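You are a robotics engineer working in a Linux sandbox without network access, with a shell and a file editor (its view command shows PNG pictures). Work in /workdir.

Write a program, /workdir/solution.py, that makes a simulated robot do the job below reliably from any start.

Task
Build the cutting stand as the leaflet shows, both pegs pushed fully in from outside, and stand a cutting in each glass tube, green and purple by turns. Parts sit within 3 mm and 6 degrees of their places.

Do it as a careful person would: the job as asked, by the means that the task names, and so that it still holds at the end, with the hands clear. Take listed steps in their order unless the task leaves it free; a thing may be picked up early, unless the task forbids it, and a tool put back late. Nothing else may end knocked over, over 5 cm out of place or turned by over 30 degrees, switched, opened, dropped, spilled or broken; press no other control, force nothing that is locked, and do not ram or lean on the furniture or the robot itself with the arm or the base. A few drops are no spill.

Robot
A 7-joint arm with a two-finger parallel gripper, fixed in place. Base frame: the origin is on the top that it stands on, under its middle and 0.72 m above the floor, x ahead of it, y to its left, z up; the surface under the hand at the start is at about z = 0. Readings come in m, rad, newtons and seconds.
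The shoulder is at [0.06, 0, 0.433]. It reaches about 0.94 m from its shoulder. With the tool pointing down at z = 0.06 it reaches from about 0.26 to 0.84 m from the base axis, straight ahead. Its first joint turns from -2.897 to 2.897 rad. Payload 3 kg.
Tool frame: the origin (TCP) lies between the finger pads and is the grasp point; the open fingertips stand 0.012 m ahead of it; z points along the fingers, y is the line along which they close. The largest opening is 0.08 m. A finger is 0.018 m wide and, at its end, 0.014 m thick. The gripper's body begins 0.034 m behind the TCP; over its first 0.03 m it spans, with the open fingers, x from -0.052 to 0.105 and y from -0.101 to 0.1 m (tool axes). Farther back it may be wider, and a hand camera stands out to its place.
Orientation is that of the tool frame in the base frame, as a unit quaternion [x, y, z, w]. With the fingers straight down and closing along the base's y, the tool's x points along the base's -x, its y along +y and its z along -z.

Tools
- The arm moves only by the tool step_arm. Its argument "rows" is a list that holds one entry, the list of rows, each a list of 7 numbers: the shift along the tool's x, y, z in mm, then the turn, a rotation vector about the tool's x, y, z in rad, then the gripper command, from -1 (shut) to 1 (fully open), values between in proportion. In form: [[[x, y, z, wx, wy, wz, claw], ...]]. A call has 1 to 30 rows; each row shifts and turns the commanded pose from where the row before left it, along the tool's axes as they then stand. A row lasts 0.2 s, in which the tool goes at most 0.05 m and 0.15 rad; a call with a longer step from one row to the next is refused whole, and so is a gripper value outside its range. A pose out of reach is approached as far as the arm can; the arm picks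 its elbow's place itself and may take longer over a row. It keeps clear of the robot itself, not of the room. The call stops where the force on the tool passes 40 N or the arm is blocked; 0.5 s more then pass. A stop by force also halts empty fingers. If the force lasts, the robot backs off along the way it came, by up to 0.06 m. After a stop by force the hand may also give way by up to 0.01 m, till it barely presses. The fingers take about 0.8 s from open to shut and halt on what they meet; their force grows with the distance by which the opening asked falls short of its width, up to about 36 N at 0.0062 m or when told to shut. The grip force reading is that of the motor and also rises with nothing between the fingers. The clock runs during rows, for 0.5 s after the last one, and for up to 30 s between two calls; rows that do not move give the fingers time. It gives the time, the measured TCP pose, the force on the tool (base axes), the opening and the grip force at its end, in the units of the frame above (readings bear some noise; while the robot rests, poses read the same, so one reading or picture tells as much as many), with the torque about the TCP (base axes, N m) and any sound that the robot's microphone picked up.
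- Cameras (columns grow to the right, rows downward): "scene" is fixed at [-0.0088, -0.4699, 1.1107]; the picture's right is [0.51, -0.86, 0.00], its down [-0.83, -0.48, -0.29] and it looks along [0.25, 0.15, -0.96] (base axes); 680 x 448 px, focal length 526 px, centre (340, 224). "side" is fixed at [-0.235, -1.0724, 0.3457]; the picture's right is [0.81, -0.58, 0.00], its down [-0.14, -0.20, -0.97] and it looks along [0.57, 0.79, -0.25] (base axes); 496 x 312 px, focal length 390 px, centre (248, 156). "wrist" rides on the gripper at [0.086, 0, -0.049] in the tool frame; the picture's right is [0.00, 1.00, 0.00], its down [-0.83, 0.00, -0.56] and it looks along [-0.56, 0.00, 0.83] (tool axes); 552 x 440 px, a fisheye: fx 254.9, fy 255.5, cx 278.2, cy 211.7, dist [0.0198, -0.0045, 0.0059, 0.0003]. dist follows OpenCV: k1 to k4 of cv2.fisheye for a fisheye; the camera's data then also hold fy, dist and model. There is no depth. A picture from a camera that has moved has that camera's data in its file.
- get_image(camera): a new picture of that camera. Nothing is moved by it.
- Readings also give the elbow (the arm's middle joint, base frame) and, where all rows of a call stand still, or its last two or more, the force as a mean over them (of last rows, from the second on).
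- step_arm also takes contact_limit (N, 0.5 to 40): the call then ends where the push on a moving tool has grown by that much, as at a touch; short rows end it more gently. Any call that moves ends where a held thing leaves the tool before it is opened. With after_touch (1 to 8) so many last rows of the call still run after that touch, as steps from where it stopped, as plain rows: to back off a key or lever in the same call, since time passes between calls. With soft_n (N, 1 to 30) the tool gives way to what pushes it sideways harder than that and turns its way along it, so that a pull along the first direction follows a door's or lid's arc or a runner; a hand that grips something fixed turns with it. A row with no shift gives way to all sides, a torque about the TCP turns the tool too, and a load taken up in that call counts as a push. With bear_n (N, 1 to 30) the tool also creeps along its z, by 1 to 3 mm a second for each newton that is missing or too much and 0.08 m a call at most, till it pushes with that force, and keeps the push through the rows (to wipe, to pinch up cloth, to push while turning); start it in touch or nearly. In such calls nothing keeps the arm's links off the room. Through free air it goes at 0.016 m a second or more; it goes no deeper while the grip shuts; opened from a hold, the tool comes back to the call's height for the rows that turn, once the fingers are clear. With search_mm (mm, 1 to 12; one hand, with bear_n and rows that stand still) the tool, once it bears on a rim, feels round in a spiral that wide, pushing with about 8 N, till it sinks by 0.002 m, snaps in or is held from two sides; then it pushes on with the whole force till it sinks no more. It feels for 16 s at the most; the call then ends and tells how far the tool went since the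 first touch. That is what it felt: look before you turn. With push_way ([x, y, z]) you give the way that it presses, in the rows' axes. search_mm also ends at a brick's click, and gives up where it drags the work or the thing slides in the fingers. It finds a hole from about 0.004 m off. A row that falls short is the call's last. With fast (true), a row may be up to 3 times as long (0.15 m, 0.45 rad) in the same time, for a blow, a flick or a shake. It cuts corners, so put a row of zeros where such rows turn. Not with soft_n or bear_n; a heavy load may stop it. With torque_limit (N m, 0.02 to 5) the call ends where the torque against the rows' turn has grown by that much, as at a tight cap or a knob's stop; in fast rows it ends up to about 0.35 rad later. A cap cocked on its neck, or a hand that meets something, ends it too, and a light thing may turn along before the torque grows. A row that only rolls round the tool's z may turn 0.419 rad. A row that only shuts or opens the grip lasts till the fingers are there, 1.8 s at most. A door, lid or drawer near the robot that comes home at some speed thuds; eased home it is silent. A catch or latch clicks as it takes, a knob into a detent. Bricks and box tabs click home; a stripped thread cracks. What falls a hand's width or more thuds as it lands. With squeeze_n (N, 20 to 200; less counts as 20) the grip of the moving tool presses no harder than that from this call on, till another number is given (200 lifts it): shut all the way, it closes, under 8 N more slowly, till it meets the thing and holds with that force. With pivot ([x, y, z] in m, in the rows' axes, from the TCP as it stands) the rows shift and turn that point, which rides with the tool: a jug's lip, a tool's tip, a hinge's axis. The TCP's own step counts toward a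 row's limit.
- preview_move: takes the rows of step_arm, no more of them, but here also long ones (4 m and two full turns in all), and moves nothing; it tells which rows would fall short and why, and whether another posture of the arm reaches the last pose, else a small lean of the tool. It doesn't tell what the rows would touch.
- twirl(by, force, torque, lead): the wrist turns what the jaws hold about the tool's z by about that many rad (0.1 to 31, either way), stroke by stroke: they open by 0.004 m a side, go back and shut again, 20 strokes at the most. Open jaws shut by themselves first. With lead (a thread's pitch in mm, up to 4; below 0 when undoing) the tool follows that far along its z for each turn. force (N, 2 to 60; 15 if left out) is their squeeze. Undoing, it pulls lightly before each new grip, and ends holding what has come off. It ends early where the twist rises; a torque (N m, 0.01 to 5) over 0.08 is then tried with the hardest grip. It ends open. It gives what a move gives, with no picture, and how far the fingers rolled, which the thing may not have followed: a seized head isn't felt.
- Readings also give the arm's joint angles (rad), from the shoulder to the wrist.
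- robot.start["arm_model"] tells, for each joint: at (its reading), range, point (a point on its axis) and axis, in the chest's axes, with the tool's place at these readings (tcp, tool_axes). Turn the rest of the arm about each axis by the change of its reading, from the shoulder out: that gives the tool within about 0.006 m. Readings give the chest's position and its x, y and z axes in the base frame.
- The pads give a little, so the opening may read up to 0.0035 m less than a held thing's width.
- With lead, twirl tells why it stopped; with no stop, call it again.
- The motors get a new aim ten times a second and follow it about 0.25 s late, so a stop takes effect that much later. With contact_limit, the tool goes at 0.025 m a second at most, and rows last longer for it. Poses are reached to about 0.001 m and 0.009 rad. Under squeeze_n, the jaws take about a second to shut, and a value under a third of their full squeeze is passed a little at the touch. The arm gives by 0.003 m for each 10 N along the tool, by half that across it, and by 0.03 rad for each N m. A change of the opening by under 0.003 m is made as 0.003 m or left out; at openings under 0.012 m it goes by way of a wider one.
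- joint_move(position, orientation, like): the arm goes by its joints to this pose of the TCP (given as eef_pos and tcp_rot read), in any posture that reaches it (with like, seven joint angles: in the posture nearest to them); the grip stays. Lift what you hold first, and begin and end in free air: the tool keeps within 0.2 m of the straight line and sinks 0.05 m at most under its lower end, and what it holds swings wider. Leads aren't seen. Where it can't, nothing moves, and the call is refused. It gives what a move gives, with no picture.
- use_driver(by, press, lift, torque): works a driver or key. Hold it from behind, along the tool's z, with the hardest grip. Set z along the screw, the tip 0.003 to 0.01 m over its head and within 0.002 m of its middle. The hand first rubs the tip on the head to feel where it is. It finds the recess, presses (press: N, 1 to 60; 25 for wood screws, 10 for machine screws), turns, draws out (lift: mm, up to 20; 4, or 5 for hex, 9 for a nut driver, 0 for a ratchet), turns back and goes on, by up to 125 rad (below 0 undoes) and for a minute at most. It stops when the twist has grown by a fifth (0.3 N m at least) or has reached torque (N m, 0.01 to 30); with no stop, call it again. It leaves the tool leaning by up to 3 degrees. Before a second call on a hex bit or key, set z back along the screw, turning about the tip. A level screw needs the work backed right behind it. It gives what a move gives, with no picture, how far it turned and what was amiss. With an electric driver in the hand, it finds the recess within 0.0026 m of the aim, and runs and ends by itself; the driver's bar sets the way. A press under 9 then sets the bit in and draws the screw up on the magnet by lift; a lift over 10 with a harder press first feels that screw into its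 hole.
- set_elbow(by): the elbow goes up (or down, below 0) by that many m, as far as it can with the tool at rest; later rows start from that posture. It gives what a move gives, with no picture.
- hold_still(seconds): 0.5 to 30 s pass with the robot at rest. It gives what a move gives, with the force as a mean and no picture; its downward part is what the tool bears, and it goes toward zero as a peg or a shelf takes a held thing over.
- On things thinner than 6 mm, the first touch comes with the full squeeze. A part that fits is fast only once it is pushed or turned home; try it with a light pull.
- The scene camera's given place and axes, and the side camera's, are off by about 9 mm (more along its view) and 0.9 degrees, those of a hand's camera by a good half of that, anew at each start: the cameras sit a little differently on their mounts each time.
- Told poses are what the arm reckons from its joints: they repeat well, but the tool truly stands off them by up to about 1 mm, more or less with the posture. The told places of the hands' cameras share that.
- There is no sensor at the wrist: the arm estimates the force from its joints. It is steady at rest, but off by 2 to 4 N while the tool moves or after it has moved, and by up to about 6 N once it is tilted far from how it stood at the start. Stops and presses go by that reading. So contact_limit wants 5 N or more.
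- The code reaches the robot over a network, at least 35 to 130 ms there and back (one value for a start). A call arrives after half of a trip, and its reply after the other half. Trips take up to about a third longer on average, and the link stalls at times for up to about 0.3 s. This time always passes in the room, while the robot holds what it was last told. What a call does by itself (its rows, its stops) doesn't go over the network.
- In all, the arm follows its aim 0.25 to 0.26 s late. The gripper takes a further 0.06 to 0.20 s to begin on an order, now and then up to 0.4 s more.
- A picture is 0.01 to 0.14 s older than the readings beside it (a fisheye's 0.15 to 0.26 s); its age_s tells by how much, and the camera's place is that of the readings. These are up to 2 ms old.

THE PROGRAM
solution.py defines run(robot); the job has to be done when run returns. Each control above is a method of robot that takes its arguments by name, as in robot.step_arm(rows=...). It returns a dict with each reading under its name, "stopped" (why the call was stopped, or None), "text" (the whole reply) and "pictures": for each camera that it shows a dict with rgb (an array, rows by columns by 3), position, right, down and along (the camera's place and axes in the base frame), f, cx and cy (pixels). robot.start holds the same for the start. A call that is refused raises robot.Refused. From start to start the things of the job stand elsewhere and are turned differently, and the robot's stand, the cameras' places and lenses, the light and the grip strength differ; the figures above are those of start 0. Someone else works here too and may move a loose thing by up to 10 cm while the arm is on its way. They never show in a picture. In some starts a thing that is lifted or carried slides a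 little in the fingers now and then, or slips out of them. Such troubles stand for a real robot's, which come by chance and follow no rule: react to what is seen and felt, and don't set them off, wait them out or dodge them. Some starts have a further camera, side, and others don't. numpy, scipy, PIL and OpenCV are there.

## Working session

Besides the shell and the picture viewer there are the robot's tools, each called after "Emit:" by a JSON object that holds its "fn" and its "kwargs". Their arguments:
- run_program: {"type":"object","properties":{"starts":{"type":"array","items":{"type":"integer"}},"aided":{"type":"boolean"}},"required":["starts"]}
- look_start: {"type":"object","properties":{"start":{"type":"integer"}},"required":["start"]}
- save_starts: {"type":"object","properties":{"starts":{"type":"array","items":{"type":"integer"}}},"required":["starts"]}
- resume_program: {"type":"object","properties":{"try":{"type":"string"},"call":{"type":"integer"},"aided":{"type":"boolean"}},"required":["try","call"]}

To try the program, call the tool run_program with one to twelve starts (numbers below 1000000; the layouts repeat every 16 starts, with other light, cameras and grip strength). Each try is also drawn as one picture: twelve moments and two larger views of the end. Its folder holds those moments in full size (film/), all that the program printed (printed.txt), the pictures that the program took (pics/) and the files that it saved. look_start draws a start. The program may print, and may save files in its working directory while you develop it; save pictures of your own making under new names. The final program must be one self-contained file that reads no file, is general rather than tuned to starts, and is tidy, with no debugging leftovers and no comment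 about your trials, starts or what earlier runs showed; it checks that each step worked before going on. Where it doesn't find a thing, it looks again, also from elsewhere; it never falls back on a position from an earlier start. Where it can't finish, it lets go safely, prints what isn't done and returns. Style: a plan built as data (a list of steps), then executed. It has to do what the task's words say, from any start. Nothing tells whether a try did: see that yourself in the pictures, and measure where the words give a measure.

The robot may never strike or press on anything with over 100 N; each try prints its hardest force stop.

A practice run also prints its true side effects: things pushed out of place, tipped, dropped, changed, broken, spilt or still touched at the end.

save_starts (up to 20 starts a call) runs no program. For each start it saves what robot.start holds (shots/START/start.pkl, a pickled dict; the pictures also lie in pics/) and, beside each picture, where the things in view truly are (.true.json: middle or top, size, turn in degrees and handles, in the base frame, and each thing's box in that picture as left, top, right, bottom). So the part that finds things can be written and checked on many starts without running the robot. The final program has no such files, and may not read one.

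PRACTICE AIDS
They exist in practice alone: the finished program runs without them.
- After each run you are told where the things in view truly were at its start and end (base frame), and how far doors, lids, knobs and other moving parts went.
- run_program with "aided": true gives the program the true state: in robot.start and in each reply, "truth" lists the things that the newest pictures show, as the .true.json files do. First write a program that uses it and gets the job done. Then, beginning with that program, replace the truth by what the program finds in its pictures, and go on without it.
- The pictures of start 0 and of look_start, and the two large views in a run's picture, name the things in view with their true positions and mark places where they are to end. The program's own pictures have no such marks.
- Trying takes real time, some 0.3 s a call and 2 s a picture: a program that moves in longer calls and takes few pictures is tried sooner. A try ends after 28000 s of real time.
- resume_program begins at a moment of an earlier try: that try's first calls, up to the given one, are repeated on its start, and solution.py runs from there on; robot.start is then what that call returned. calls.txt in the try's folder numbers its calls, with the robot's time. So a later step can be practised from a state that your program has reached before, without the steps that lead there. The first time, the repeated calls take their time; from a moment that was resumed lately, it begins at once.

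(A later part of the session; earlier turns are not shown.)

```bash
cd /workdir && cat src/20_vision*
```

```text
# ---------------------------------------------------------------- pictures

CAMERA = pose([0.086, 0, -0.0489]) @ pose(turn=-34.22 * DEG * EY) @ pose(turn=90 * DEG * EZ)


class Mount:
    """How a camera truly sits, as against what is told of it."""

    def __init__(self):
        self.T = np.eye(4)


class View:
    """One picture, with its camera's pose and lens, and the pose and opening of the hand when it was taken."""

    def __init__(self, picture, mount, tool, opening):
        self.rgb = np.asarray(picture["rgb"])[..., :3].astype(np.float32)
        self.told = frame(picture["position"], picture["along"], np.asarray(picture["right"], float))
        self.mount, self.tool = mount, tool
        self.focal = np.array([picture["f"], picture.get("fy", picture["f"])], float)
        self.centre = np.array([picture["cx"], picture["cy"]], float)
        self.dist = picture["dist"] if picture.get("model") == "fisheye" else None
        self.size = np.array(self.rgb.shape[1::-1])
        on_hand = gap(self.told, tool @ CAMERA)[0] < 0.02
        self.hand = Body("hand", hand_shape(opening, camera=not on_hand))
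        if on_hand:
            self.tool = tool.copy()
            self.tool[:3, :3] = self.told[:3, :3] @ CAMERA[:3, :3].T
            self.told = self.tool @ CAMERA

    def imagined(self, tool):
        """The hand camera's view from another pose of the tool, without a picture."""
        view = copy.copy(self)
        view.tool, view.told = tool, tool @ CAMERA
        return view

    @property
    def T(self):
        return self.told @ self.mount.T

    @property
    def eye(self):
        return self.T[:3, 3]

    def _bend(self, angle):
        return np.polyval(list(self.dist[::-1]) + [1], np.minimum(angle, 1.3) ** 2)

    def project(self, points):
        T = self.T
        c = (points - T[:3, 3]) @ T[:3, :3]
        if self.dist is None:
            return self.centre + self.focal * c[..., :2] / np.maximum(c[..., 2:], 1e-6)
        off = np.maximum(np.hypot(c[..., :1], c[..., 1:2]), 1e-9)
        angle = np.arctan2(off, c[..., 2:])
        return self.centre + self.focal * c[..., :2] * (angle * self._bend(angle) / off)

    def rays(self, pixels):
        """Directions in the base frame."""
        p = (np.asarray(pixels, float) - self.centre) / self.focal
        if self.dist is None:
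            return unit(np.concatenate([p, np.ones_like(p[..., :1])], -1)) @ self.T[:3, :3].T
        off = np.maximum(np.linalg.norm(p, axis=-1, keepdims=True), 1e-9)
        angle = off
        for _ in range(6):
            angle = off / self._bend(angle)
        return np.concatenate([p * np.sin(angle) / off, np.cos(angle)], -1) @ self.T[:3, :3].T

    def on_level(self, pixels, height):
        rays = self.rays(pixels)
        return self.eye + rays * ((height - self.eye[2]) / np.minimum(rays[..., 2:], -1e-3))

    def inside(self, pixels, border=4):
        ok = ((pixels > border) & (pixels < self.size - 1 - border)).all(-1)
        if self.dist is not None:
            ok &= np.linalg.norm(pixels - self.centre, axis=-1) < self.size[0] / 2 - 6 - border
        return ok

    def shows(self, points, bodies):
        """Which points are in the picture and not behind the hand or one of these bodies."""
        seen = self.inside(self.project(points))
        for body in [self.hand] + [b for b in bodies if b.shape.opaque]:
            if seen.any():
                back = inv(body.at(self.tool))
                seen[seen] = ~body.shape.hides(carry(back, self.eye), carry(back, points[seen]))
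        return seen

    def edges(self, body, bodies):
        """The pieces of a body's edges that should show among these bodies, in the base frame."""
        T = body.at(self.tool)
        points, outward = body.shape.edges(carry(inv(T), self.eye))
        probes = carry(T, points[:, ::2] + 0.4 * MM * outward[:, None])
        points = carry(T, points)[self.shows(probes.reshape(-1, 3), bodies).reshape(-1, 3).all(1)]
        pixels = self.project(points[:, ::2])
        overgrown = sample(foliage(self), pixels).max(1, initial=0) > 0.6
        return points[(np.linalg.norm(pixels[:, 2] - pixels[:, 0], axis=-1) > 1.2) & ~overgrown]


def sample(image, pixels):
    flat = pixels.reshape(-1, 2).astype(np.float32)
    padded = np.resize(flat, (len(flat) // 1024 + 1, 1024, 2))
    values = cv2.remap(image, padded, None, cv2.INTER_LINEAR, borderMode=cv2.BORDER_REPLICATE)
    return values.reshape((-1,) + image.shape[2:])[:len(flat)].reshape(pixels.shape[:-1] + image.shape[2:])


def edge_map(rgb, blur):
    """Edges as doubled-angle vectors of a length up to one, whichever side is the brighter."""
    smooth = cv2.GaussianBlur(rgb, (0, 0), 0.7)
    gx, gy = (cv2.Sobel(smooth, cv2.CV_32F, dx, 1 - dx, scale=1 / 8) for dx in (1, 0))
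    xx, yy, xy = (gx * gx).sum(-1), (gy * gy).sum(-1), (gx * gy).sum(-1)
    faint = 1.5 + 0.035 * cv2.GaussianBlur(smooth.mean(-1), (0, 0), 3)
    power = np.maximum(xx + yy, 0.8 * cv2.dilate(xx + yy, np.ones((3, 3), np.uint8)))
    return cv2.GaussianBlur(np.dstack([xx - yy, 2 * xy]) / (power + faint ** 2)[..., None], (0, 0), blur)


def doubled(tangent):
    """The doubled-angle vector of the normal to this direction."""
    t = unit(tangent)
    return np.stack([t[..., 1] ** 2 - t[..., 0] ** 2, -2 * t[..., 0] * t[..., 1]], -1)


def thinned(items, most):
    return items[np.linspace(0, len(items) - 1, min(most, len(items))).astype(int)]


def sweep(body, changes, views, bodies):
    """How well a body and its riders match the edges in the views after each of these small changes of its pose."""
    total, count = np.zeros(len(changes)), 0
    for view in views:
        pieces = thinned(np.concatenate([view.edges(b, bodies) for b in bodies if body in b.chain()]), 120)
        if not len(pieces):
            continue
        ends, T = view.project(pieces[:, [0, -1]]), body.at(view.tool)
        moves = T @ changes @ inv(T)
        pixels = view.project(pieces[:, 2] @ moves[:, :3, :3].transpose(0, 2, 1) + moves[:, None, :3, 3])
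        match = (sample(edge_map(view.rgb, 1.5), pixels) * doubled(ends[:, 1] - ends[:, 0])).sum(-1)
        total += (match * view.inside(pixels)).sum(1)
        count += len(pieces)
    return total / max(count, 1)


def scan(members, rests, centre, reach, yaws, views, cell, count=4):
    """The likeliest poses of a group of bodies, the first of which carries the rest, anywhere near a centre.

    rests are the ways in which it may lie, each tried at these yaws and at every cell within reach.
    """
    root, kept = members[0], members[0].T
    middle = np.array([centre[0], centre[1], 0.0])
    size, pad = int(reach / cell), int(0.27 / cell) if len(members) > 1 else int(1.3 * root.shape.radius() / cell) + 2
    across = np.arange(-size - pad, size + pad + 1) * cell
    ground = middle + np.stack(np.broadcast_arrays(across[None, :], across[:, None], 0.0), -1)

    @functools.lru_cache(None)
    def field(view, level):
        pixels = view.project(ground + level * 2 * cell * EZ)
        return cv2.split(edge_map(sample(view.rgb, pixels), 0.7) * view.inside(pixels, 6)[..., None])

    @functools.lru_cache(None)
    def outline(view, rest, sector):
        root.put(pose(middle, sector * 30 * DEG * EZ) @ rests[rest])
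        pieces = np.concatenate([view.edges(member, members) for member in members])
        return carry(inv(root.at()), thinned(pieces, 130)[:, ::2])

    found = []
    for rest, yaw in itertools.product(range(len(rests)), yaws):
        T, total, used = pose(middle, yaw * EZ) @ rests[rest], np.zeros((2 * size + 1,) * 2, np.float32), 0
        for view in views:
            pieces = carry(T, outline(view, rest, round(yaw / (30 * DEG))))
            levels = np.round(pieces[:, 1, 2] / (2 * cell))
            sight = pieces - view.eye
            flat = view.eye + sight * ((levels[:, None] * 2 * cell - view.eye[2]) / sight[..., 2])[..., None]
            corners = np.round((flat[:, 1, :2] - middle[:2]) / cell).astype(int).clip(-pad, pad) + pad
            for level, (x, y), normal in zip(levels, corners, doubled(flat[:, 2, :2] - flat[:, 0, :2])):
                for plane, share in zip(field(view, int(level)), normal):
                    cv2.scaleAdd(plane[y:y + 2 * size + 1, x:x + 2 * size + 1], share, total, total)
            used += len(pieces)
        for _ in range(count):
            _, best, _, (x, y) = cv2.minMaxLoc(total)
            found.append((best / (used + 10), moved(T, [(x - size) * cell, (y - size) * cell, 0])))
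            cv2.circle(total, (x, y), int(0.015 / cell), -1.0, -1)
    root.T, best = kept, []
    for score, T in sorted(found, key=lambda entry: -entry[0]):
        if len(best) < count and all(gap(T, other)[0] > 0.012 or gap(T, other)[1] > 0.5 for _, other in best):
            best.append((score, T))
    return best


def find_edges(view, points, reach):
    """Looks across each piece of edge; gives its normal, and the offsets and strengths of the best steps."""
    pixels = view.project(points)
    normal = unit(np.gradient(pixels, axis=1))[..., ::-1] * [-1, 1]
    offsets = np.arange(-reach - 1.5, reach + 1.6, 0.5)
    profile = sample(view.rgb, pixels[:, :, None] + offsets[:, None] * normal[:, :, None]).mean(1)
    profile = (profile[:, :-2] + 2 * profile[:, 1:-1] + profile[:, 2:]) / 4
    slope = np.linalg.norm(profile[:, 2:] - profile[:, :-2], axis=-1)
    slope /= 1.5 + 0.035 * profile.mean((1, 2))[:, None]
    left, middle, right = slope[:, :-2], slope[:, 1:-1], slope[:, 2:]
    peak = np.where((middle > left) & (middle >= right), middle, 0)
    where = offsets[3:-3] + 0.25 * (left - right) / np.minimum(left - 2 * middle + right, -1e-6)
    best = np.argsort(-peak, 1)[:, :3]
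    peak, where = np.take_along_axis(peak, best, 1), np.take_along_axis(where, best, 1)
    strength = peak ** 2 / (1 + peak ** 2) * np.sqrt(peak / np.maximum(peak[:, :1], 1e-6))
    return normal[:, 2], np.where(peak > 0, where, 0), strength


def crowded(view, points):
    """Pieces that lie so close beside another that the two blur into one."""
    pixels = view.project(points[:, ::2])
    along, length = unit(pixels[:, 2] - pixels[:, 0]), np.linalg.norm(pixels[:, 2] - pixels[:, 0], axis=-1)
    apart = pixels[None, :, 1] - pixels[:, None, 1]
    across = np.abs(apart[..., 0] * along[:, None, 1] - apart[..., 1] * along[:, None, 0])
    beside = np.abs((apart * along[:, None]).sum(-1)) < 0.7 * length[:, None]
    return (beside & (np.abs(along @ along.T) > 0.9) & (across > 0.6) & (across < 2.8)).any(1)


def spread(shift, turn):
    """Six numbers from shifts in mm and turns in degrees, each one number or three."""
    return np.concatenate([np.broadcast_to(shift, 3) * MM, np.broadcast_to(turn, 3) * DEG])


Match = collections.namedtuple("Match", "share count")


def fit(views, free, bodies, reach=(6, 3, 2)):
    """Moves bodies, with those that ride on them, till their edges lie on the edges in the views.

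    free lists (body or mount, expected T, spread), the spread as six numbers in its own axes. Gives for each body
    that was moved the share of its pieces of edge that were found, and how many of them should show.
    """
    things = [thing for thing, _, _ in free]
    shown = [body for body in bodies if any(link in things for link in body.chain())]
    stiffness = np.concatenate([wide ** -2.0 for _, _, wide in free])
    found = {body: Match(0.0, 0) for body in shown}
    for width in reach:
        rows = []
        for view, (owner, body) in itertools.product(views, enumerate(shown)):
            points = view.edges(body, bodies)
            if not len(points):
                continue
            normal, where, strength = find_edges(view, points, width)
            middle = points[:, 2]
            pull = ((view.project(middle[:, None] + 1e-5 * np.eye(3)) - view.project(middle)[:, None])
                    * normal[:, None]).sum(-1) / 1e-5
            J = np.zeros((len(points), len(things), 6))
            for index, thing in enumerate(things):
                if thing is view.mount or thing in body.chain():
                    T, sign = (view.T, -1) if thing is view.mount else (thing.at(view.tool), 1)
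                    own = sign * pull @ T[:3, :3]
                    J[:, index] = np.hstack([own, np.cross(carry(inv(T), middle), own)])
            trust = np.where(crowded(view, points), 0.15, 1.0)
            rows.append((J.reshape(len(points), -1), where, strength, trust, np.full(len(points), owner)))
        if not rows:
            break
        J, offsets, strengths, trust, owners = (np.concatenate(column) for column in zip(*rows))
        astray = np.concatenate([twist(inv(expected) @ thing.T) for thing, expected, _ in free])
        change = np.zeros(len(stiffness))
        for scale in np.geomspace(max(width / 2, 0.6), max(width / 6, 0.5), 6):
            vote = strengths / (1 + ((offsets - (J @ change)[:, None]) / scale) ** 2) ** 2
            weight = trust * vote.max(1) / max(scale, 0.7) ** 2
            aim = np.take_along_axis(offsets, vote.argmax(1)[:, None], 1)[:, 0]
            change = np.linalg.solve((J.T * weight) @ J + np.diag(stiffness), J.T @ (weight * aim) - stiffness * astray)
        for thing, (shift, turn) in zip(things, change.reshape(-1, 2, 3)):
            thing.T = thing.T @ pose(shift, turn)
        hit = (strengths * (np.abs(offsets - (J @ change)[:, None]) < 1.0)).max(1)
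        for owner, body in enumerate(shown):
            mine = trust * (owners == owner)
            found[body] = Match(float(mine @ hit / max(mine.sum(), 1)), int(mine.sum()))
    return found


def pooled(found):
    count = sum(match.count for match in found.values())
    return Match(sum(match.share * match.count for match in found.values()) / max(count, 1), count)


def mixes(shifts, turns):
    """Every mix of shifts (mm) along the three axes and turns (degrees) about them, the small ones first."""
    x = np.array(list(itertools.product(*map(np.atleast_1d, shifts + turns))), float)
    x = x[np.argsort(((x / np.maximum(np.abs(x).max(0), 1e-9)) ** 2).sum(1), kind="stable")]
    return pose(x[:, :3] * MM, x[:, 3:] * DEG)


def track(body, expected, wide, jumps, views, bodies, riders=(), doubt=0.1):
    """Measures a body that is either near its expected pose or has made one of these jumps from there.

    riders are further entries for fit; a jump has to match better by doubt. Gives the match, and whether it has jumped.
    """
    things = [body] + [thing for thing, _, _ in riders]
    before = [thing.T for thing in things]
    jump = jumps[np.argmax(sweep(body, jumps, views, bodies) * np.linspace(1, 0.85, len(jumps)))]
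    trials = []
    for change, least, handicap in ((np.eye(4), 0, 0), (jump, spread(0.6, 0.35), doubt)):
        for thing, T in zip(things, [before[0] @ change] + before[1:]):
            thing.T = T
        match = pooled(fit(views, [(body, expected @ change, np.maximum(wide, least)), *riders], bodies, (4, 3, 2, 2)))
        trials.append((match.share * match.count / (match.count + 3) - handicap, match, [thing.T for thing in things]))
    jumped = trials[1][0] > trials[0][0]
    _, match, poses = trials[int(jumped)]
    for thing, T in zip(things, poses):
        thing.T = T
    return match, jumped
```

```bash
cd /workdir && cat src/25_plants* src/30_reach*
```

```text
# ---------------------------------------------------------------- cuttings in pictures

LEAVES = np.array([(0, 8, 134), (0, 14, 137), (0, 20, 139), (0, 26, 139), (0, 30, 139), (5, 14, 137), (-5, 14, 137),
                   (3, 22, 139), (-3, 22, 139), (6, -2, 146), (11, -3.5, 149), (0, 6, 153), (0, 0, 142), (0, 0, 150)]) * MM
LEAVES = np.concatenate([LEAVES, LEAVES * [-1, -1, 1]])
SPINE = np.outer(np.arange(1.5, 128, 4), EZ) * MM
BARE = np.array([(0, 0, -7), (0, 0, -4), (0, 0, -1.5), (0, 0, 166)]) * MM     # just past its two ends
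HALO = Shape().solid([-6, -6, -4], [6, 6, 130]).solid([-15, -37, 125], [15, 37, 147]).solid([-19, -16, 140], [19, 16, 163])
PRINTED_PLANTS = Shape().solid([25, -1, 22], [178, 1, 70])
MIDDLE = pose(STEM_LENGTH / 2 * MM * EZ)
OTHER = {"green": "purple", "purple": "green"}


def broad(image, size):
    """The image without its bright features narrower than this."""
    return cv2.morphologyEx(image, cv2.MORPH_OPEN, cv2.getStructuringElement(cv2.MORPH_ELLIPSE, (size | 1, size | 1)))


@functools.lru_cache(32)
def tint(view, colour):
    """How green or how purple each pixel is, from 0 to 1."""
    red, green, blue = cv2.split(cv2.GaussianBlur(view.rgb, (0, 0), 0.6) + 8)
    sign, most = (1, 0.12) if colour == "green" else (-1, 0.05)
    lead = sign * (3 * green - 1.5 * (red + blue)) / (red + green + blue)
    return np.clip((lead - broad(cv2.medianBlur(lead, 5), 15).clip(-0.06, most) - 0.07) / 0.2, 0, 1)


@functools.lru_cache(16)
def foliage(view):
    """How much each pixel is covered by a plant, from 0 to 1."""
    return cv2.dilate(np.maximum(tint(view, "green"), tint(view, "purple")), np.ones((3, 3), np.uint8))


def tinted(view, colour, points, bodies):
    """Which points show in this colour, and which show at all: plants of the other colour hide them too."""
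    pixels = view.project(points)
    hit = sample(cv2.dilate(tint(view, colour), np.ones((3, 3), np.uint8)), pixels) > 0.4
    shown = view.shows(points, bodies) & (hit | (sample(tint(view, OTHER[colour]), pixels) < 0.3))
    return hit & shown, shown


def likeness(cutting, changes, views):
    """How much the views show of a cutting after each of these changes of its pose, summed over its points."""
    total = np.zeros(len(changes))
    for view in views:
        poses, image = cutting.at(view.tool) @ changes, tint(view, cutting.colour)
        spine, leaves, bare = (points @ poses[:, :3, :3].transpose(0, 2, 1) + poses[:, None, :3, 3]
                               for points in (SPINE, LEAVES, BARE))
        side = STEM_RADIUS * MM * unit(np.cross(poses[:, None, :3, 2], spine - view.eye))
        marks = [(leaves, 0.8), (bare, -0.7)] + [(spine + k * side, weight) for k, weight in
                                                 ((-2.1, -0.25), (-0.45, 0.5), (0.45, 0.5), (2.1, -0.25))]
        for points, weight in marks:
            pixels = view.project(points)
            total += weight * (sample(image, pixels) * view.inside(pixels, 0)).sum(1)
    return total


def twirls(shifts):
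    """Changes of a cutting's pose: each roll about its stem, with each of these shifts along it, in mm."""
    return mixes([0, 0, list(shifts)], [0, 0, steps(80, 20)])


def cutting_match(cutting, views, bodies):
    points = np.concatenate([SPINE, LEAVES[::2]])
    hits, shown = np.sum([tinted(v, cutting.colour, carry(cutting.at(v.tool), points), bodies) for v in views], (0, 2))
    return Match(hits / max(shown, 1), int(shown))


def fit_cutting(cutting, views, bodies, wide, about=MIDDLE):
    """Moves a cutting to where the views show it; wide tells how far off it may be, in the axes of about."""
    draw = np.random.default_rng(0)
    mean, scatter = np.zeros(6), np.diag(wide)
    for _ in range(14):
        tries = mean + draw.normal(size=(140, 6)) @ scatter.T
        changes = about @ pose(tries[:, :3], tries[:, 3:]) @ inv(about)
        best = tries[np.argsort(0.15 * ((tries / wide) ** 2).sum(1) - likeness(cutting, changes, views))[:20]]
        scatter = np.linalg.cholesky(0.7 * (best - mean).T @ (best - mean) / len(best) + 0.3 * scatter @ scatter.T)
        mean = best.mean(0)
    cutting.T = cutting.T @ about @ pose(mean[:3], mean[3:]) @ inv(about)
    return cutting_match(cutting, views, bodies)


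def stem_shows(cutting, views, bodies, least):
    """Whether a cutting's stem shows in its colour in each view where it should, and in so many at least."""
    hits, shown = np.array([np.sum(tinted(v, cutting.colour, carry(cutting.at(v.tool), SPINE), bodies), 1) for v in views]).T
    return (shown >= 8).sum() >= least and (hits >= 0.65 * shown)[shown >= 8].all()


def stem_points(colour, views, bodies, centre, reach):
    """Points within reach of a centre where the views agree on a thin thing of this colour, and which views do."""
    points, stems = [], []
    page = inv(next(body for body in bodies if body.name == "leaflet").T)
    for view in views:
        distance, image = np.linalg.norm(centre - view.eye), tint(view, colour)
        thin = image - broad(image, int(3 + 3 * STEM_RADIUS * MM * view.focal[0] / max(distance - 0.08, 0.06)))
        pixels = np.argwhere(thin > 0.2)[:, ::-1]
        printed = PRINTED_PLANTS.hides(carry(page, view.eye), carry(page, view.eye + 2 * view.rays(pixels)))
        thin[tuple(pixels[printed].T[::-1])] = 0
        stems.append(cv2.dilate(thin, np.ones((2, 2), np.uint8)))
        pixels = np.argwhere(thin > 0.45)[:, ::-1]
        pixels = thinned(pixels[view.inside(pixels)], 2500)
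        along = np.arange(max(distance - reach, 0.05), distance + reach, 0.003)
        cloud = (view.eye + view.rays(pixels)[:, None] * along[:, None]).reshape(-1, 3)
        points.append(cloud[(np.abs(cloud[:, 2] - 0.09) < 0.092) & (np.linalg.norm(cloud - centre, axis=1) < reach)])
    points = np.unique(np.round(np.concatenate(points) / 0.002), axis=0) * 0.002
    hits = np.array([sample(thin, view.project(points)) > 0.35 for view, thin in zip(views, stems)])
    points, hits = points[hits.sum(0) >= 2], hits[:, hits.sum(0) >= 2]
    coloured, shown = np.stack([tinted(view, colour, points, bodies) for view in views], 1)
    likely = ((hits & shown).sum(0) >= 2) & (coloured.sum(0) >= 0.74 * shown.sum(0))
    return points[likely], (hits & shown)[:, likely].T


def stem_through(points, votes):
    """A pose whose z axis runs along the best straight row among the points, with its origin in the row's middle."""
    a, b = points[np.random.default_rng(len(points)).choice(len(points), (2, 6000), p=votes ** 3 / sum(votes ** 3))]
    apart = np.abs(np.linalg.norm(b - a, axis=1) - 0.085) < 0.055
    points, votes = thinned(points, 3000), thinned(votes, 3000)
    most, best = 24, None
    for start, end in zip(a[apart][:700], b[apart]):
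        offsets = points - (start + end) / 2
        along = offsets @ unit(end - start)
        near = ((offsets ** 2).sum(1) - along ** 2 < 0.0025 ** 2) & (np.abs(along) < 0.1)
        filled = np.zeros(41)
        np.maximum.at(filled, np.round(along[near] / 0.005).astype(int) + 20, votes[near])
        if filled.sum() > most:
            most, best = filled.sum(), points[near]
    if best is None:
        return None
    axes = np.linalg.svd(best - best.mean(0), full_matrices=False)[2]
    return frame(best.mean(0) + axes[0] * np.percentile((best - best.mean(0)) @ axes[0], [0, 100]).mean(), axes[0], axes[1])


def find_cuttings(colour, views, bodies, centre, reach, likely=()):
    """The cuttings of a colour that the views show near a centre; likely are poses to try first."""
    (points, hits), found, likely = stem_points(colour, views, bodies, centre, reach), [], list(likely)
    slides = np.concatenate([pose(turn=flip * np.pi * EX) @ inv(MIDDLE) @ twirls(range(-52, 53, 4)) for flip in (0, 1)])
    for _ in range(len(likely) + 8):
        if likely:
            line, ways = likely.pop(0), [twirls([0])]
        else:
            line = stem_through(points, hits.sum(1)) if len(points) > 10 else None
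            ways = [slides, twirls(range(-16, 17, 2))]
            if line is None:
                break
        cutting = Body(f"{colour} cutting", cutting_shape(), line, kind="cutting", colour=colour)
        for changes in ways:
            cutting.T = cutting.T @ changes[likeness(cutting, changes, views).argmax()]
            match = fit_cutting(cutting, views, bodies, spread([1.2, 1.2, 2], [1.5, 1.5, 10]))
        own = np.linalg.norm(carry(inv(cutting.T), points)[:, :2], axis=1) < 0.003
        distinct = own.sum() > 20 or len(ways) == 1 and stem_shows(cutting, views, bodies, 3)
        if match.share > 0.78 and match.count > 20 * len(views) and distinct:
            found.append(cutting)
            back = inv(cutting.T)
            for index, view in enumerate(views):
                hits[:, index] &= ~HALO.hides(carry(back, view.eye), carry(back, 3 * points - 2 * view.eye))
        left = (hits.sum(1) >= 2) & (np.linalg.norm(carry(inv(line), points)[:, :2], axis=1) > 0.004)
        points, hits = points[left], hits[left]
    return found


# ---------------------------------------------------------------- the arm's geometry

SHOULDER = np.array([0.06, 0.0, 0.433])
UPPER_ARM, FOREARM = np.array([0.0825, 0, 0.316]), np.array([-0.0825, 0, 0.384])
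WRIST_OFFSET, HAND_LENGTH = 0.088, 0.207
Q_LOW = np.array([-2.862, -1.727, -2.862, 0.105, -2.862, -0.575, -3.647])
Q_HIGH = np.array([2.862, 1.727, 2.862, 3.036, 2.862, 3.124, 2.076])
# Balls that cover the links: link, place in its axes, radius (mm).
BALLS = np.array([
    [0, 0, 0, -170, 62], [0, 0, -25, -100, 66], [0, 0, -62, -30, 66], [0, 0, -66, 0, 64],
    [1, 0, 66, 0, 64], [1, 0, 62, 30, 66], [1, 0, 25, 100, 66], [1, 0, 0, 160, 62],
    [2, -82, 0, -100, 62], [2, -50, 25, -55, 64], [2, 0, 56, 0, 58],
    [3, 0, -56, 0, 58], [3, -50, -25, 55, 64], [3, -82, 0, 100, 62],
    [4, 0, 0, -235, 60], [4, 0, 42, -185, 54], [4, 0, 76, -135, 40], [4, 0, 84, -85, 40], [4, 0, 76, -40, 46],
    [4, 0, 70, 0, 54],
    [5, 0, 5, 0, 56], [5, -44, 0, -5, 58], [5, -88, 0, -10, 54], [5, -88, 0, 40, 50]])
BALL_LINK, BALL_AT, BALL_RADIUS = BALLS[:, 0], BALLS[:, 1:4] * MM, BALLS[:, 4] * MM


def about(axis, angle):
    """Rotation matrices about one of the three axes."""
    R = np.zeros(np.shape(angle) + (3, 3))
    i, j = (axis + 1) % 3, (axis + 2) % 3
    R[..., axis, axis] = 1
    R[..., i, i] = R[..., j, j] = np.cos(angle)
    R[..., j, i], R[..., i, j] = np.sin(angle), -np.sin(angle)
    return R


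def wrap(angle, middle=0.0):
    return (angle - middle + np.pi) % (2 * np.pi) - np.pi + middle


def forward(q):
    """The tool's pose and the middles of the balls, for a stack of postures."""
    turns = [about(2, q[..., 0])]
    for joint in range(1, 7):
        turns.append(turns[-1] @ about(1 if joint % 2 else 2, q[..., joint]))
    elbow = SHOULDER + turns[2] @ UPPER_ARM
    wrist = elbow + turns[3] @ FOREARM
    tool = pose(wrist - WRIST_OFFSET * turns[5][..., 0] + HAND_LENGTH * turns[6][..., 2])
    tool[..., :3, :3] = turns[6]
    origins = [SHOULDER, SHOULDER, elbow, elbow, wrist, wrist]
    return tool, np.stack([origins[link] + turns[link] @ at for link, at in zip(BALL_LINK, BALL_AT)], -2)


def postures(T, last=np.linspace(Q_LOW[6] + 0.02, Q_HIGH[6] - 0.02, 100)):
    """The postures that reach a pose of the tool, at these angles of the last joint."""
    R6 = T[:3, :3] @ about(2, -last)
    span = T[:3, 3] - HAND_LENGTH * T[:3, 2] + WRIST_OFFSET * R6[..., 0] - SHOULDER
    a, b = np.linalg.norm(UPPER_ARM), np.linalg.norm(FOREARM)
    straight = np.arctan2(UPPER_ARM[0], UPPER_ARM[2]) - np.arctan2(FOREARM[0], FOREARM[2])
    found = []
    with np.errstate(invalid="ignore"):
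        q4 = straight + np.arccos(((span ** 2).sum(-1) - a * a - b * b) / (2 * a * b))
        span4 = UPPER_ARM @ about(1, q4) + FOREARM
        span6 = np.einsum("nji,nj->ni", R6, span)
        swing = np.arccos(span4[:, 2] / np.hypot(span6[:, 0], span6[:, 2]))
        for side in (1, -1):
            q6 = wrap(np.arctan2(-span6[:, 0], span6[:, 2]) + side * swing, 1.27)
            span5 = np.einsum("nij,nj->ni", about(1, q6), span6)
            q5 = wrap(np.arctan2(span4[:, 1], span4[:, 0]) - np.arctan2(span5[:, 1], span5[:, 0]))
            R3 = R6 @ about(1, -q6) @ about(2, -q5) @ about(1, -q4)
            for lean in (1, -1):
                q1 = np.arctan2(lean * R3[:, 1, 2], lean * R3[:, 0, 2])
                q3 = np.arctan2(lean * R3[:, 2, 1], -lean * R3[:, 2, 0])
                found.append(np.stack([q1, lean * np.arccos(R3[:, 2, 2].clip(-1, 1)), q3, q4, q5, q6, last], -1))
        q = np.concatenate(found)
        return q[((q > Q_LOW) & (q < Q_HIGH)).all(-1)]


def strain(q):
    """How awkward postures are: near a joint's limit, stretched out, or twisted away from elbow-up."""
    spare = np.minimum(q - Q_LOW, Q_HIGH - q)
    spare[..., 3] = np.minimum(3 * (Q_HIGH[3] - q[..., 3]), q[..., 3] - 0.6)
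    return (8 * (np.maximum(0.4 - spare, 0) ** 2).sum(-1) + 0.25 * q[..., 2] ** 2 + 0.12 * q[..., 4] ** 2
            + 0.4 * np.maximum(np.abs(q[..., 0]) - 2.0, 0))


def follow(q, poses):
    """The posture q and those that follow it along these poses; None where the arm can't go on smoothly."""
    path = [q]
    for T in poses:
        options = postures(T, q[6] + np.linspace(-0.5, 0.5, 41))
        jump = np.linalg.norm(options - q, axis=-1)
        if not len(options) or jump.min() > 0.9:
            return None
        q = options[np.argmin(jump + 0.3 * strain(options))]
        path.append(q)


def spare_reach(poses):
    """By how much poses are within reach, by a quick test that passes all that the arm can reach, and some more."""
    span = poses[..., :3, 3] - HAND_LENGTH * poses[..., :3, 2] - SHOULDER
    along = (span * poses[..., :3, 2]).sum(-1)
    across = np.sqrt(np.maximum((span ** 2).sum(-1) - along ** 2, 0))
    return np.minimum(0.718 - np.hypot(along, across - WRIST_OFFSET), np.hypot(along, across + WRIST_OFFSET) - 0.22)


def line_up(corners, shift=0.012, turn=0.1):
    """Poses close together along the straight ways from each of these poses to the next."""
    poses = [corners[0][None]]
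    for A, B in zip(corners, corners[1:]):
        distance, angle = gap(A, B)
        count = int(np.ceil(max(distance / shift, angle / turn, 1e-6)))
        poses.append(blend(A, B, np.arange(1, count + 1) / count))
    return np.concatenate(poses)


# ---------------------------------------------------------------- free room

FAR = 0.03      # gaps are measured up to this
ARM_MARGIN, SWING_MARGIN = 0.012, 0.025
LEAST_GAP = {"mounting": 3.0, "leaflet": 4.0, "counter": 8.0, "cutting": -9.0}     # mm; leaves may be brushed


def placed(poses, shape):
    """Middles, axes and half sizes of a shape's blocks at each of these poses."""
    blocks = np.array(shape.blocks)
    middle = np.einsum("kij,mj->kmi", poses[:, :3, :3], blocks[:, :3]) + poses[:, None, :3, 3]
    return (middle.reshape(-1, 3), np.repeat(poses[:, :3, :3], len(blocks), 0), np.tile(blocks[:, 3:], (len(poses), 1)))


def block_gaps(a, b):
    """At least how far blocks are apart, pair by pair, by their separating axes."""
    (middle_a, axes_a, half_a), (middle_b, axes_b, half_b) = a, b
    R = axes_a.transpose(0, 2, 1) @ axes_b
    t = np.einsum("nki,nk->ni", axes_a, middle_b - middle_a)
    size, i, j = np.abs(R), [1, 2, 0], [2, 0, 1]
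    faces_a = np.abs(t) - half_a - np.einsum("nij,nj->ni", size, half_b)
    faces_b = np.abs(np.einsum("nij,ni->nj", R, t)) - half_b - np.einsum("nij,ni->nj", size, half_a)
    crossed = (np.abs(t[:, j, None] * R[:, i] - t[:, i, None] * R[:, j])
               - half_a[:, i, None] * size[:, j] - half_a[:, j, None] * size[:, i]
               - half_b[:, None, i] * size[:, :, j] - half_b[:, None, j] * size[:, :, i])
    sine = np.sqrt(np.maximum(1 - R ** 2, 1e-9))
    crossed = np.where(sine > 0.05, crossed / sine, -1).reshape(-1, 9)
    return np.hstack([faces_a, faces_b, crossed]).max(1)


def ball_gaps(middles, radii, blocks):
    """Gaps between balls (..., balls, 3) and blocks, as (..., balls, blocks)."""
    centre, axes, half = blocks
    off = np.abs(np.einsum("...nk,nki->...ni", middles[..., None, :] - centre, axes)) - half
    return np.linalg.norm(np.maximum(off, 0), axis=-1) - radii[:, None]


class Room:
    """The blocks of these bodies, to be kept clear of."""

    def __init__(self, bodies):
        parts = [placed(body.at()[None], body.shape) for body in bodies]
        self.blocks = tuple(np.concatenate(column) for column in zip(*parts))
        self.extent = np.einsum("nij,nj->ni", np.abs(self.blocks[1]), self.blocks[2])
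        self.kinds = np.array([body.kind for body in bodies for _ in body.shape.blocks])
        self.least = np.array([LEAST_GAP.get(kind, 0.7) * MM for kind in self.kinds])

    def gaps(self, poses, shape, far=FAR):
        """For a shape at each of these poses, the gap to each block of the room, up to far."""
        middle, axes, half = placed(poses, shape)
        extent = np.einsum("nij,nj->ni", np.abs(axes), half) + far
        near = np.ones((len(middle), len(self.extent)), bool)
        for axis in range(3):
            near &= np.abs(middle[:, axis, None] - self.blocks[0][:, axis]) < extent[:, axis, None] + self.extent[:, axis]
        mine, theirs = np.nonzero(near)
        gaps = np.full(near.shape, far)
        gaps[mine, theirs] = block_gaps((middle[mine], axes[mine], half[mine]), [c[theirs] for c in self.blocks])
        return gaps.reshape(len(poses), -1, len(self.extent)).min(1).clip(None, far)

    def tightness(self, poses, shape, exempt=None):
        """A cost for each pose that grows as the shape comes near to blocks, and is infinite where it's too near.

        exempt gives for each block a gap that is accepted as it is.
        """
        chunks = np.array_split(poses, len(poses) // 800 + 1)
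        gaps = np.concatenate([self.gaps(chunk, shape, 0.016) for chunk in chunks if len(chunk)] or [self.least[None][:0]])
        if exempt is not None:
            gaps[gaps >= exempt] = FAR
        cost = np.where(self.kinds == "cutting", 0.5 - gaps / 0.008, 1 - (gaps - self.least) / 0.007).clip(0) ** 2
        return np.where((gaps < self.least).any(1), np.inf, cost.sum(1))

    def gap(self, poses, shape):
        return self.gaps(poses, shape).min(1)

    def arm_gap(self, q, loads):
        """For a stack of postures, the least gap round the arm's links: to the room, to each other and to the loads.

        loads lists the shapes that go with the tool, each with its pose in the tool's axes.
        """
        tool, balls = forward(q)
        column, inner, outer, wrist = BALL_LINK <= 1, BALL_LINK <= 2, BALL_LINK >= 2, BALL_LINK >= 4
        apart = np.linalg.norm(balls[:, column, None] - balls[:, None, wrist], axis=-1)
        least = (apart - BALL_RADIUS[column, None] - BALL_RADIUS[wrist]).min((1, 2)) + 0.01
        tall = self.blocks[0][:, 2] + self.extent[:, 2] > balls[:, outer, 2].min() - BALL_RADIUS.max() - FAR
        gaps = ball_gaps(balls[:, outer], BALL_RADIUS[outer], [c[tall] for c in self.blocks])
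        least = np.minimum(least, gaps.min((1, 2), initial=FAR))
        for shape, T in loads:
            back = inv(tool @ T)
            local = np.einsum("kij,knj->kni", back[:, :3, :3], balls[:, inner]) + back[:, None, :3, 3]
            least = np.minimum(least, ball_gaps(local, BALL_RADIUS[inner], placed(np.eye(4)[None], shape)).min((1, 2)))
        return least

    def load_gap(self, tools, loads):
        return np.min([self.gap(tools @ T, shape) for shape, T in loads], 0)

    def posture_path(self, corners, loads, near=None):
        """The easiest postures along these poses of the tool that keep clear, with their cost; or (inf, None)."""
        options = postures(corners[0])
        cost = strain(options) + (0 if near is None else 0.12 * np.abs(options - near).sum(-1))
        options, cost = options[np.argsort(cost)], np.sort(cost)
        poses = line_up(corners, 0.05, 0.3)[1:]
        for _ in range(6):
            if not len(options):
                break
            if self.arm_gap(options[:1], loads)[0] > ARM_MARGIN:
                path = follow(options[0], poses)
                if path is not None and self.arm_gap(path, loads).min() > ARM_MARGIN:
                    return cost[0] - strain(path[0]) + strain(path).max(), path
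            other = np.abs(options - options[0]).max(-1) > 0.5
            options, cost = options[other], cost[other]
        return np.inf, None

    def swing_clear(self, a, b, loads):
        """Whether the arm can go straight by its joints from one posture to another."""
        q = np.linspace(a, b, int(np.abs(b - a).max() / 0.035) + 3)
        tools = forward(q)[0]
        places = tools[:, :3, 3]
        share = np.clip((places - places[0]) @ unit(places[-1] - places[0]), 0, np.linalg.norm(places[-1] - places[0]))
        stray = np.linalg.norm(places - places[0] - share[:, None] * unit(places[-1] - places[0]), axis=-1)
        if stray.max() > 0.17 or places[:, 2].min() < places[[0, -1], 2].min() - 0.035:
            return False
        gaps = np.minimum(self.load_gap(tools, loads), self.arm_gap(q, loads))
        gone = np.abs(q - a).max(-1)
        leeway = np.minimum(gaps[0] + 0.05 * gone, gaps[-1] + 0.05 * gone[::-1]) - 0.002
        return bool((gaps >= np.minimum(SWING_MARGIN, leeway)).all())

    def exits(self, q, loads):
        """Postures in freer air, near and far, that the tool reaches from this one on a straight line."""
        tool, found = forward(q)[0], []
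        ways = [EZ, -tool[:3, 2]] + [unit(up * EZ + heading(turn * DEG)) for up in (2, 0.6) for turn in range(0, 360, 45)]
        lines = pose(np.arange(27)[:, None] * 0.01 * np.array(ways)[:, None]) @ tool
        gaps = self.load_gap(lines.reshape(-1, 4, 4), loads).reshape(len(ways), -1)
        for length in (6, 15, 26):
            least = gaps[:, :length + 1].min(1)
            cost = np.array(ways) @ -EZ - 150 * gaps[:, length] - 60 * least
            for index in np.argsort(cost):
                path = follow(q, lines[index, length % 5 + 5:length + 1:5]) if least[index] > min(gaps[0, 0] - MM, 0.005) else None
                if path is not None and self.arm_gap(path[1:], loads).min() > ARM_MARGIN:
                    found.append(path[-1])
                    break
        return found

    def route(self, start, goal, loads, barred):
        """The shortest way from one posture to another that has none of the barred legs; None if there is none.

        Each leg is a posture, and whether it takes a careful straight move of the tool, as in a tight spot.
        """
        def allowed(a, b):
            return all(np.abs(np.array([a, b]) - leg).max() > 0.1 for leg in barred)

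        if allowed(start, goal) and self.swing_clear(start, goal, loads):
            return [(goal, False)]
        first, last = self.exits(start, loads), self.exits(goal, loads)
        hubs = [np.array([np.arctan2(*(forward(q)[0][:3, 3] - SHOULDER)[1::-1]).clip(-2.6, 2.6), -0.2, 0, 2.15, 0, 1.19, q[6]])
                for q in (start, goal)]
        nodes = [start] + first + hubs + [(a + b) / 2 for a in first[-2:] for b in last[-2:]] + last + [goal]
        queue, reached = [(0.0, 0, 0, False, [])], set()
        while queue:
            length, i, j, straight, legs = heapq.heappop(queue)
            if j in reached or j and not (allowed(nodes[i], nodes[j]) and (straight or self.swing_clear(nodes[i], nodes[j], loads))):
                continue
            reached.add(j)
            if j == len(nodes) - 1:
                return [(nodes[k], straight) for k, straight in legs]
            for k in set(range(len(nodes))) - reached:
                tight = j == 0 and k <= len(first) or k == len(nodes) - 1 and j >= k - len(last)
                for straight in {False, tight}:
                    cost = np.abs(nodes[k] - nodes[j]).max() * (1 + 4 * straight) + 0.5 + 2 * straight
                    heapq.heappush(queue, (length + cost, j, k, straight, legs + [(k, straight)]))
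        return None
```

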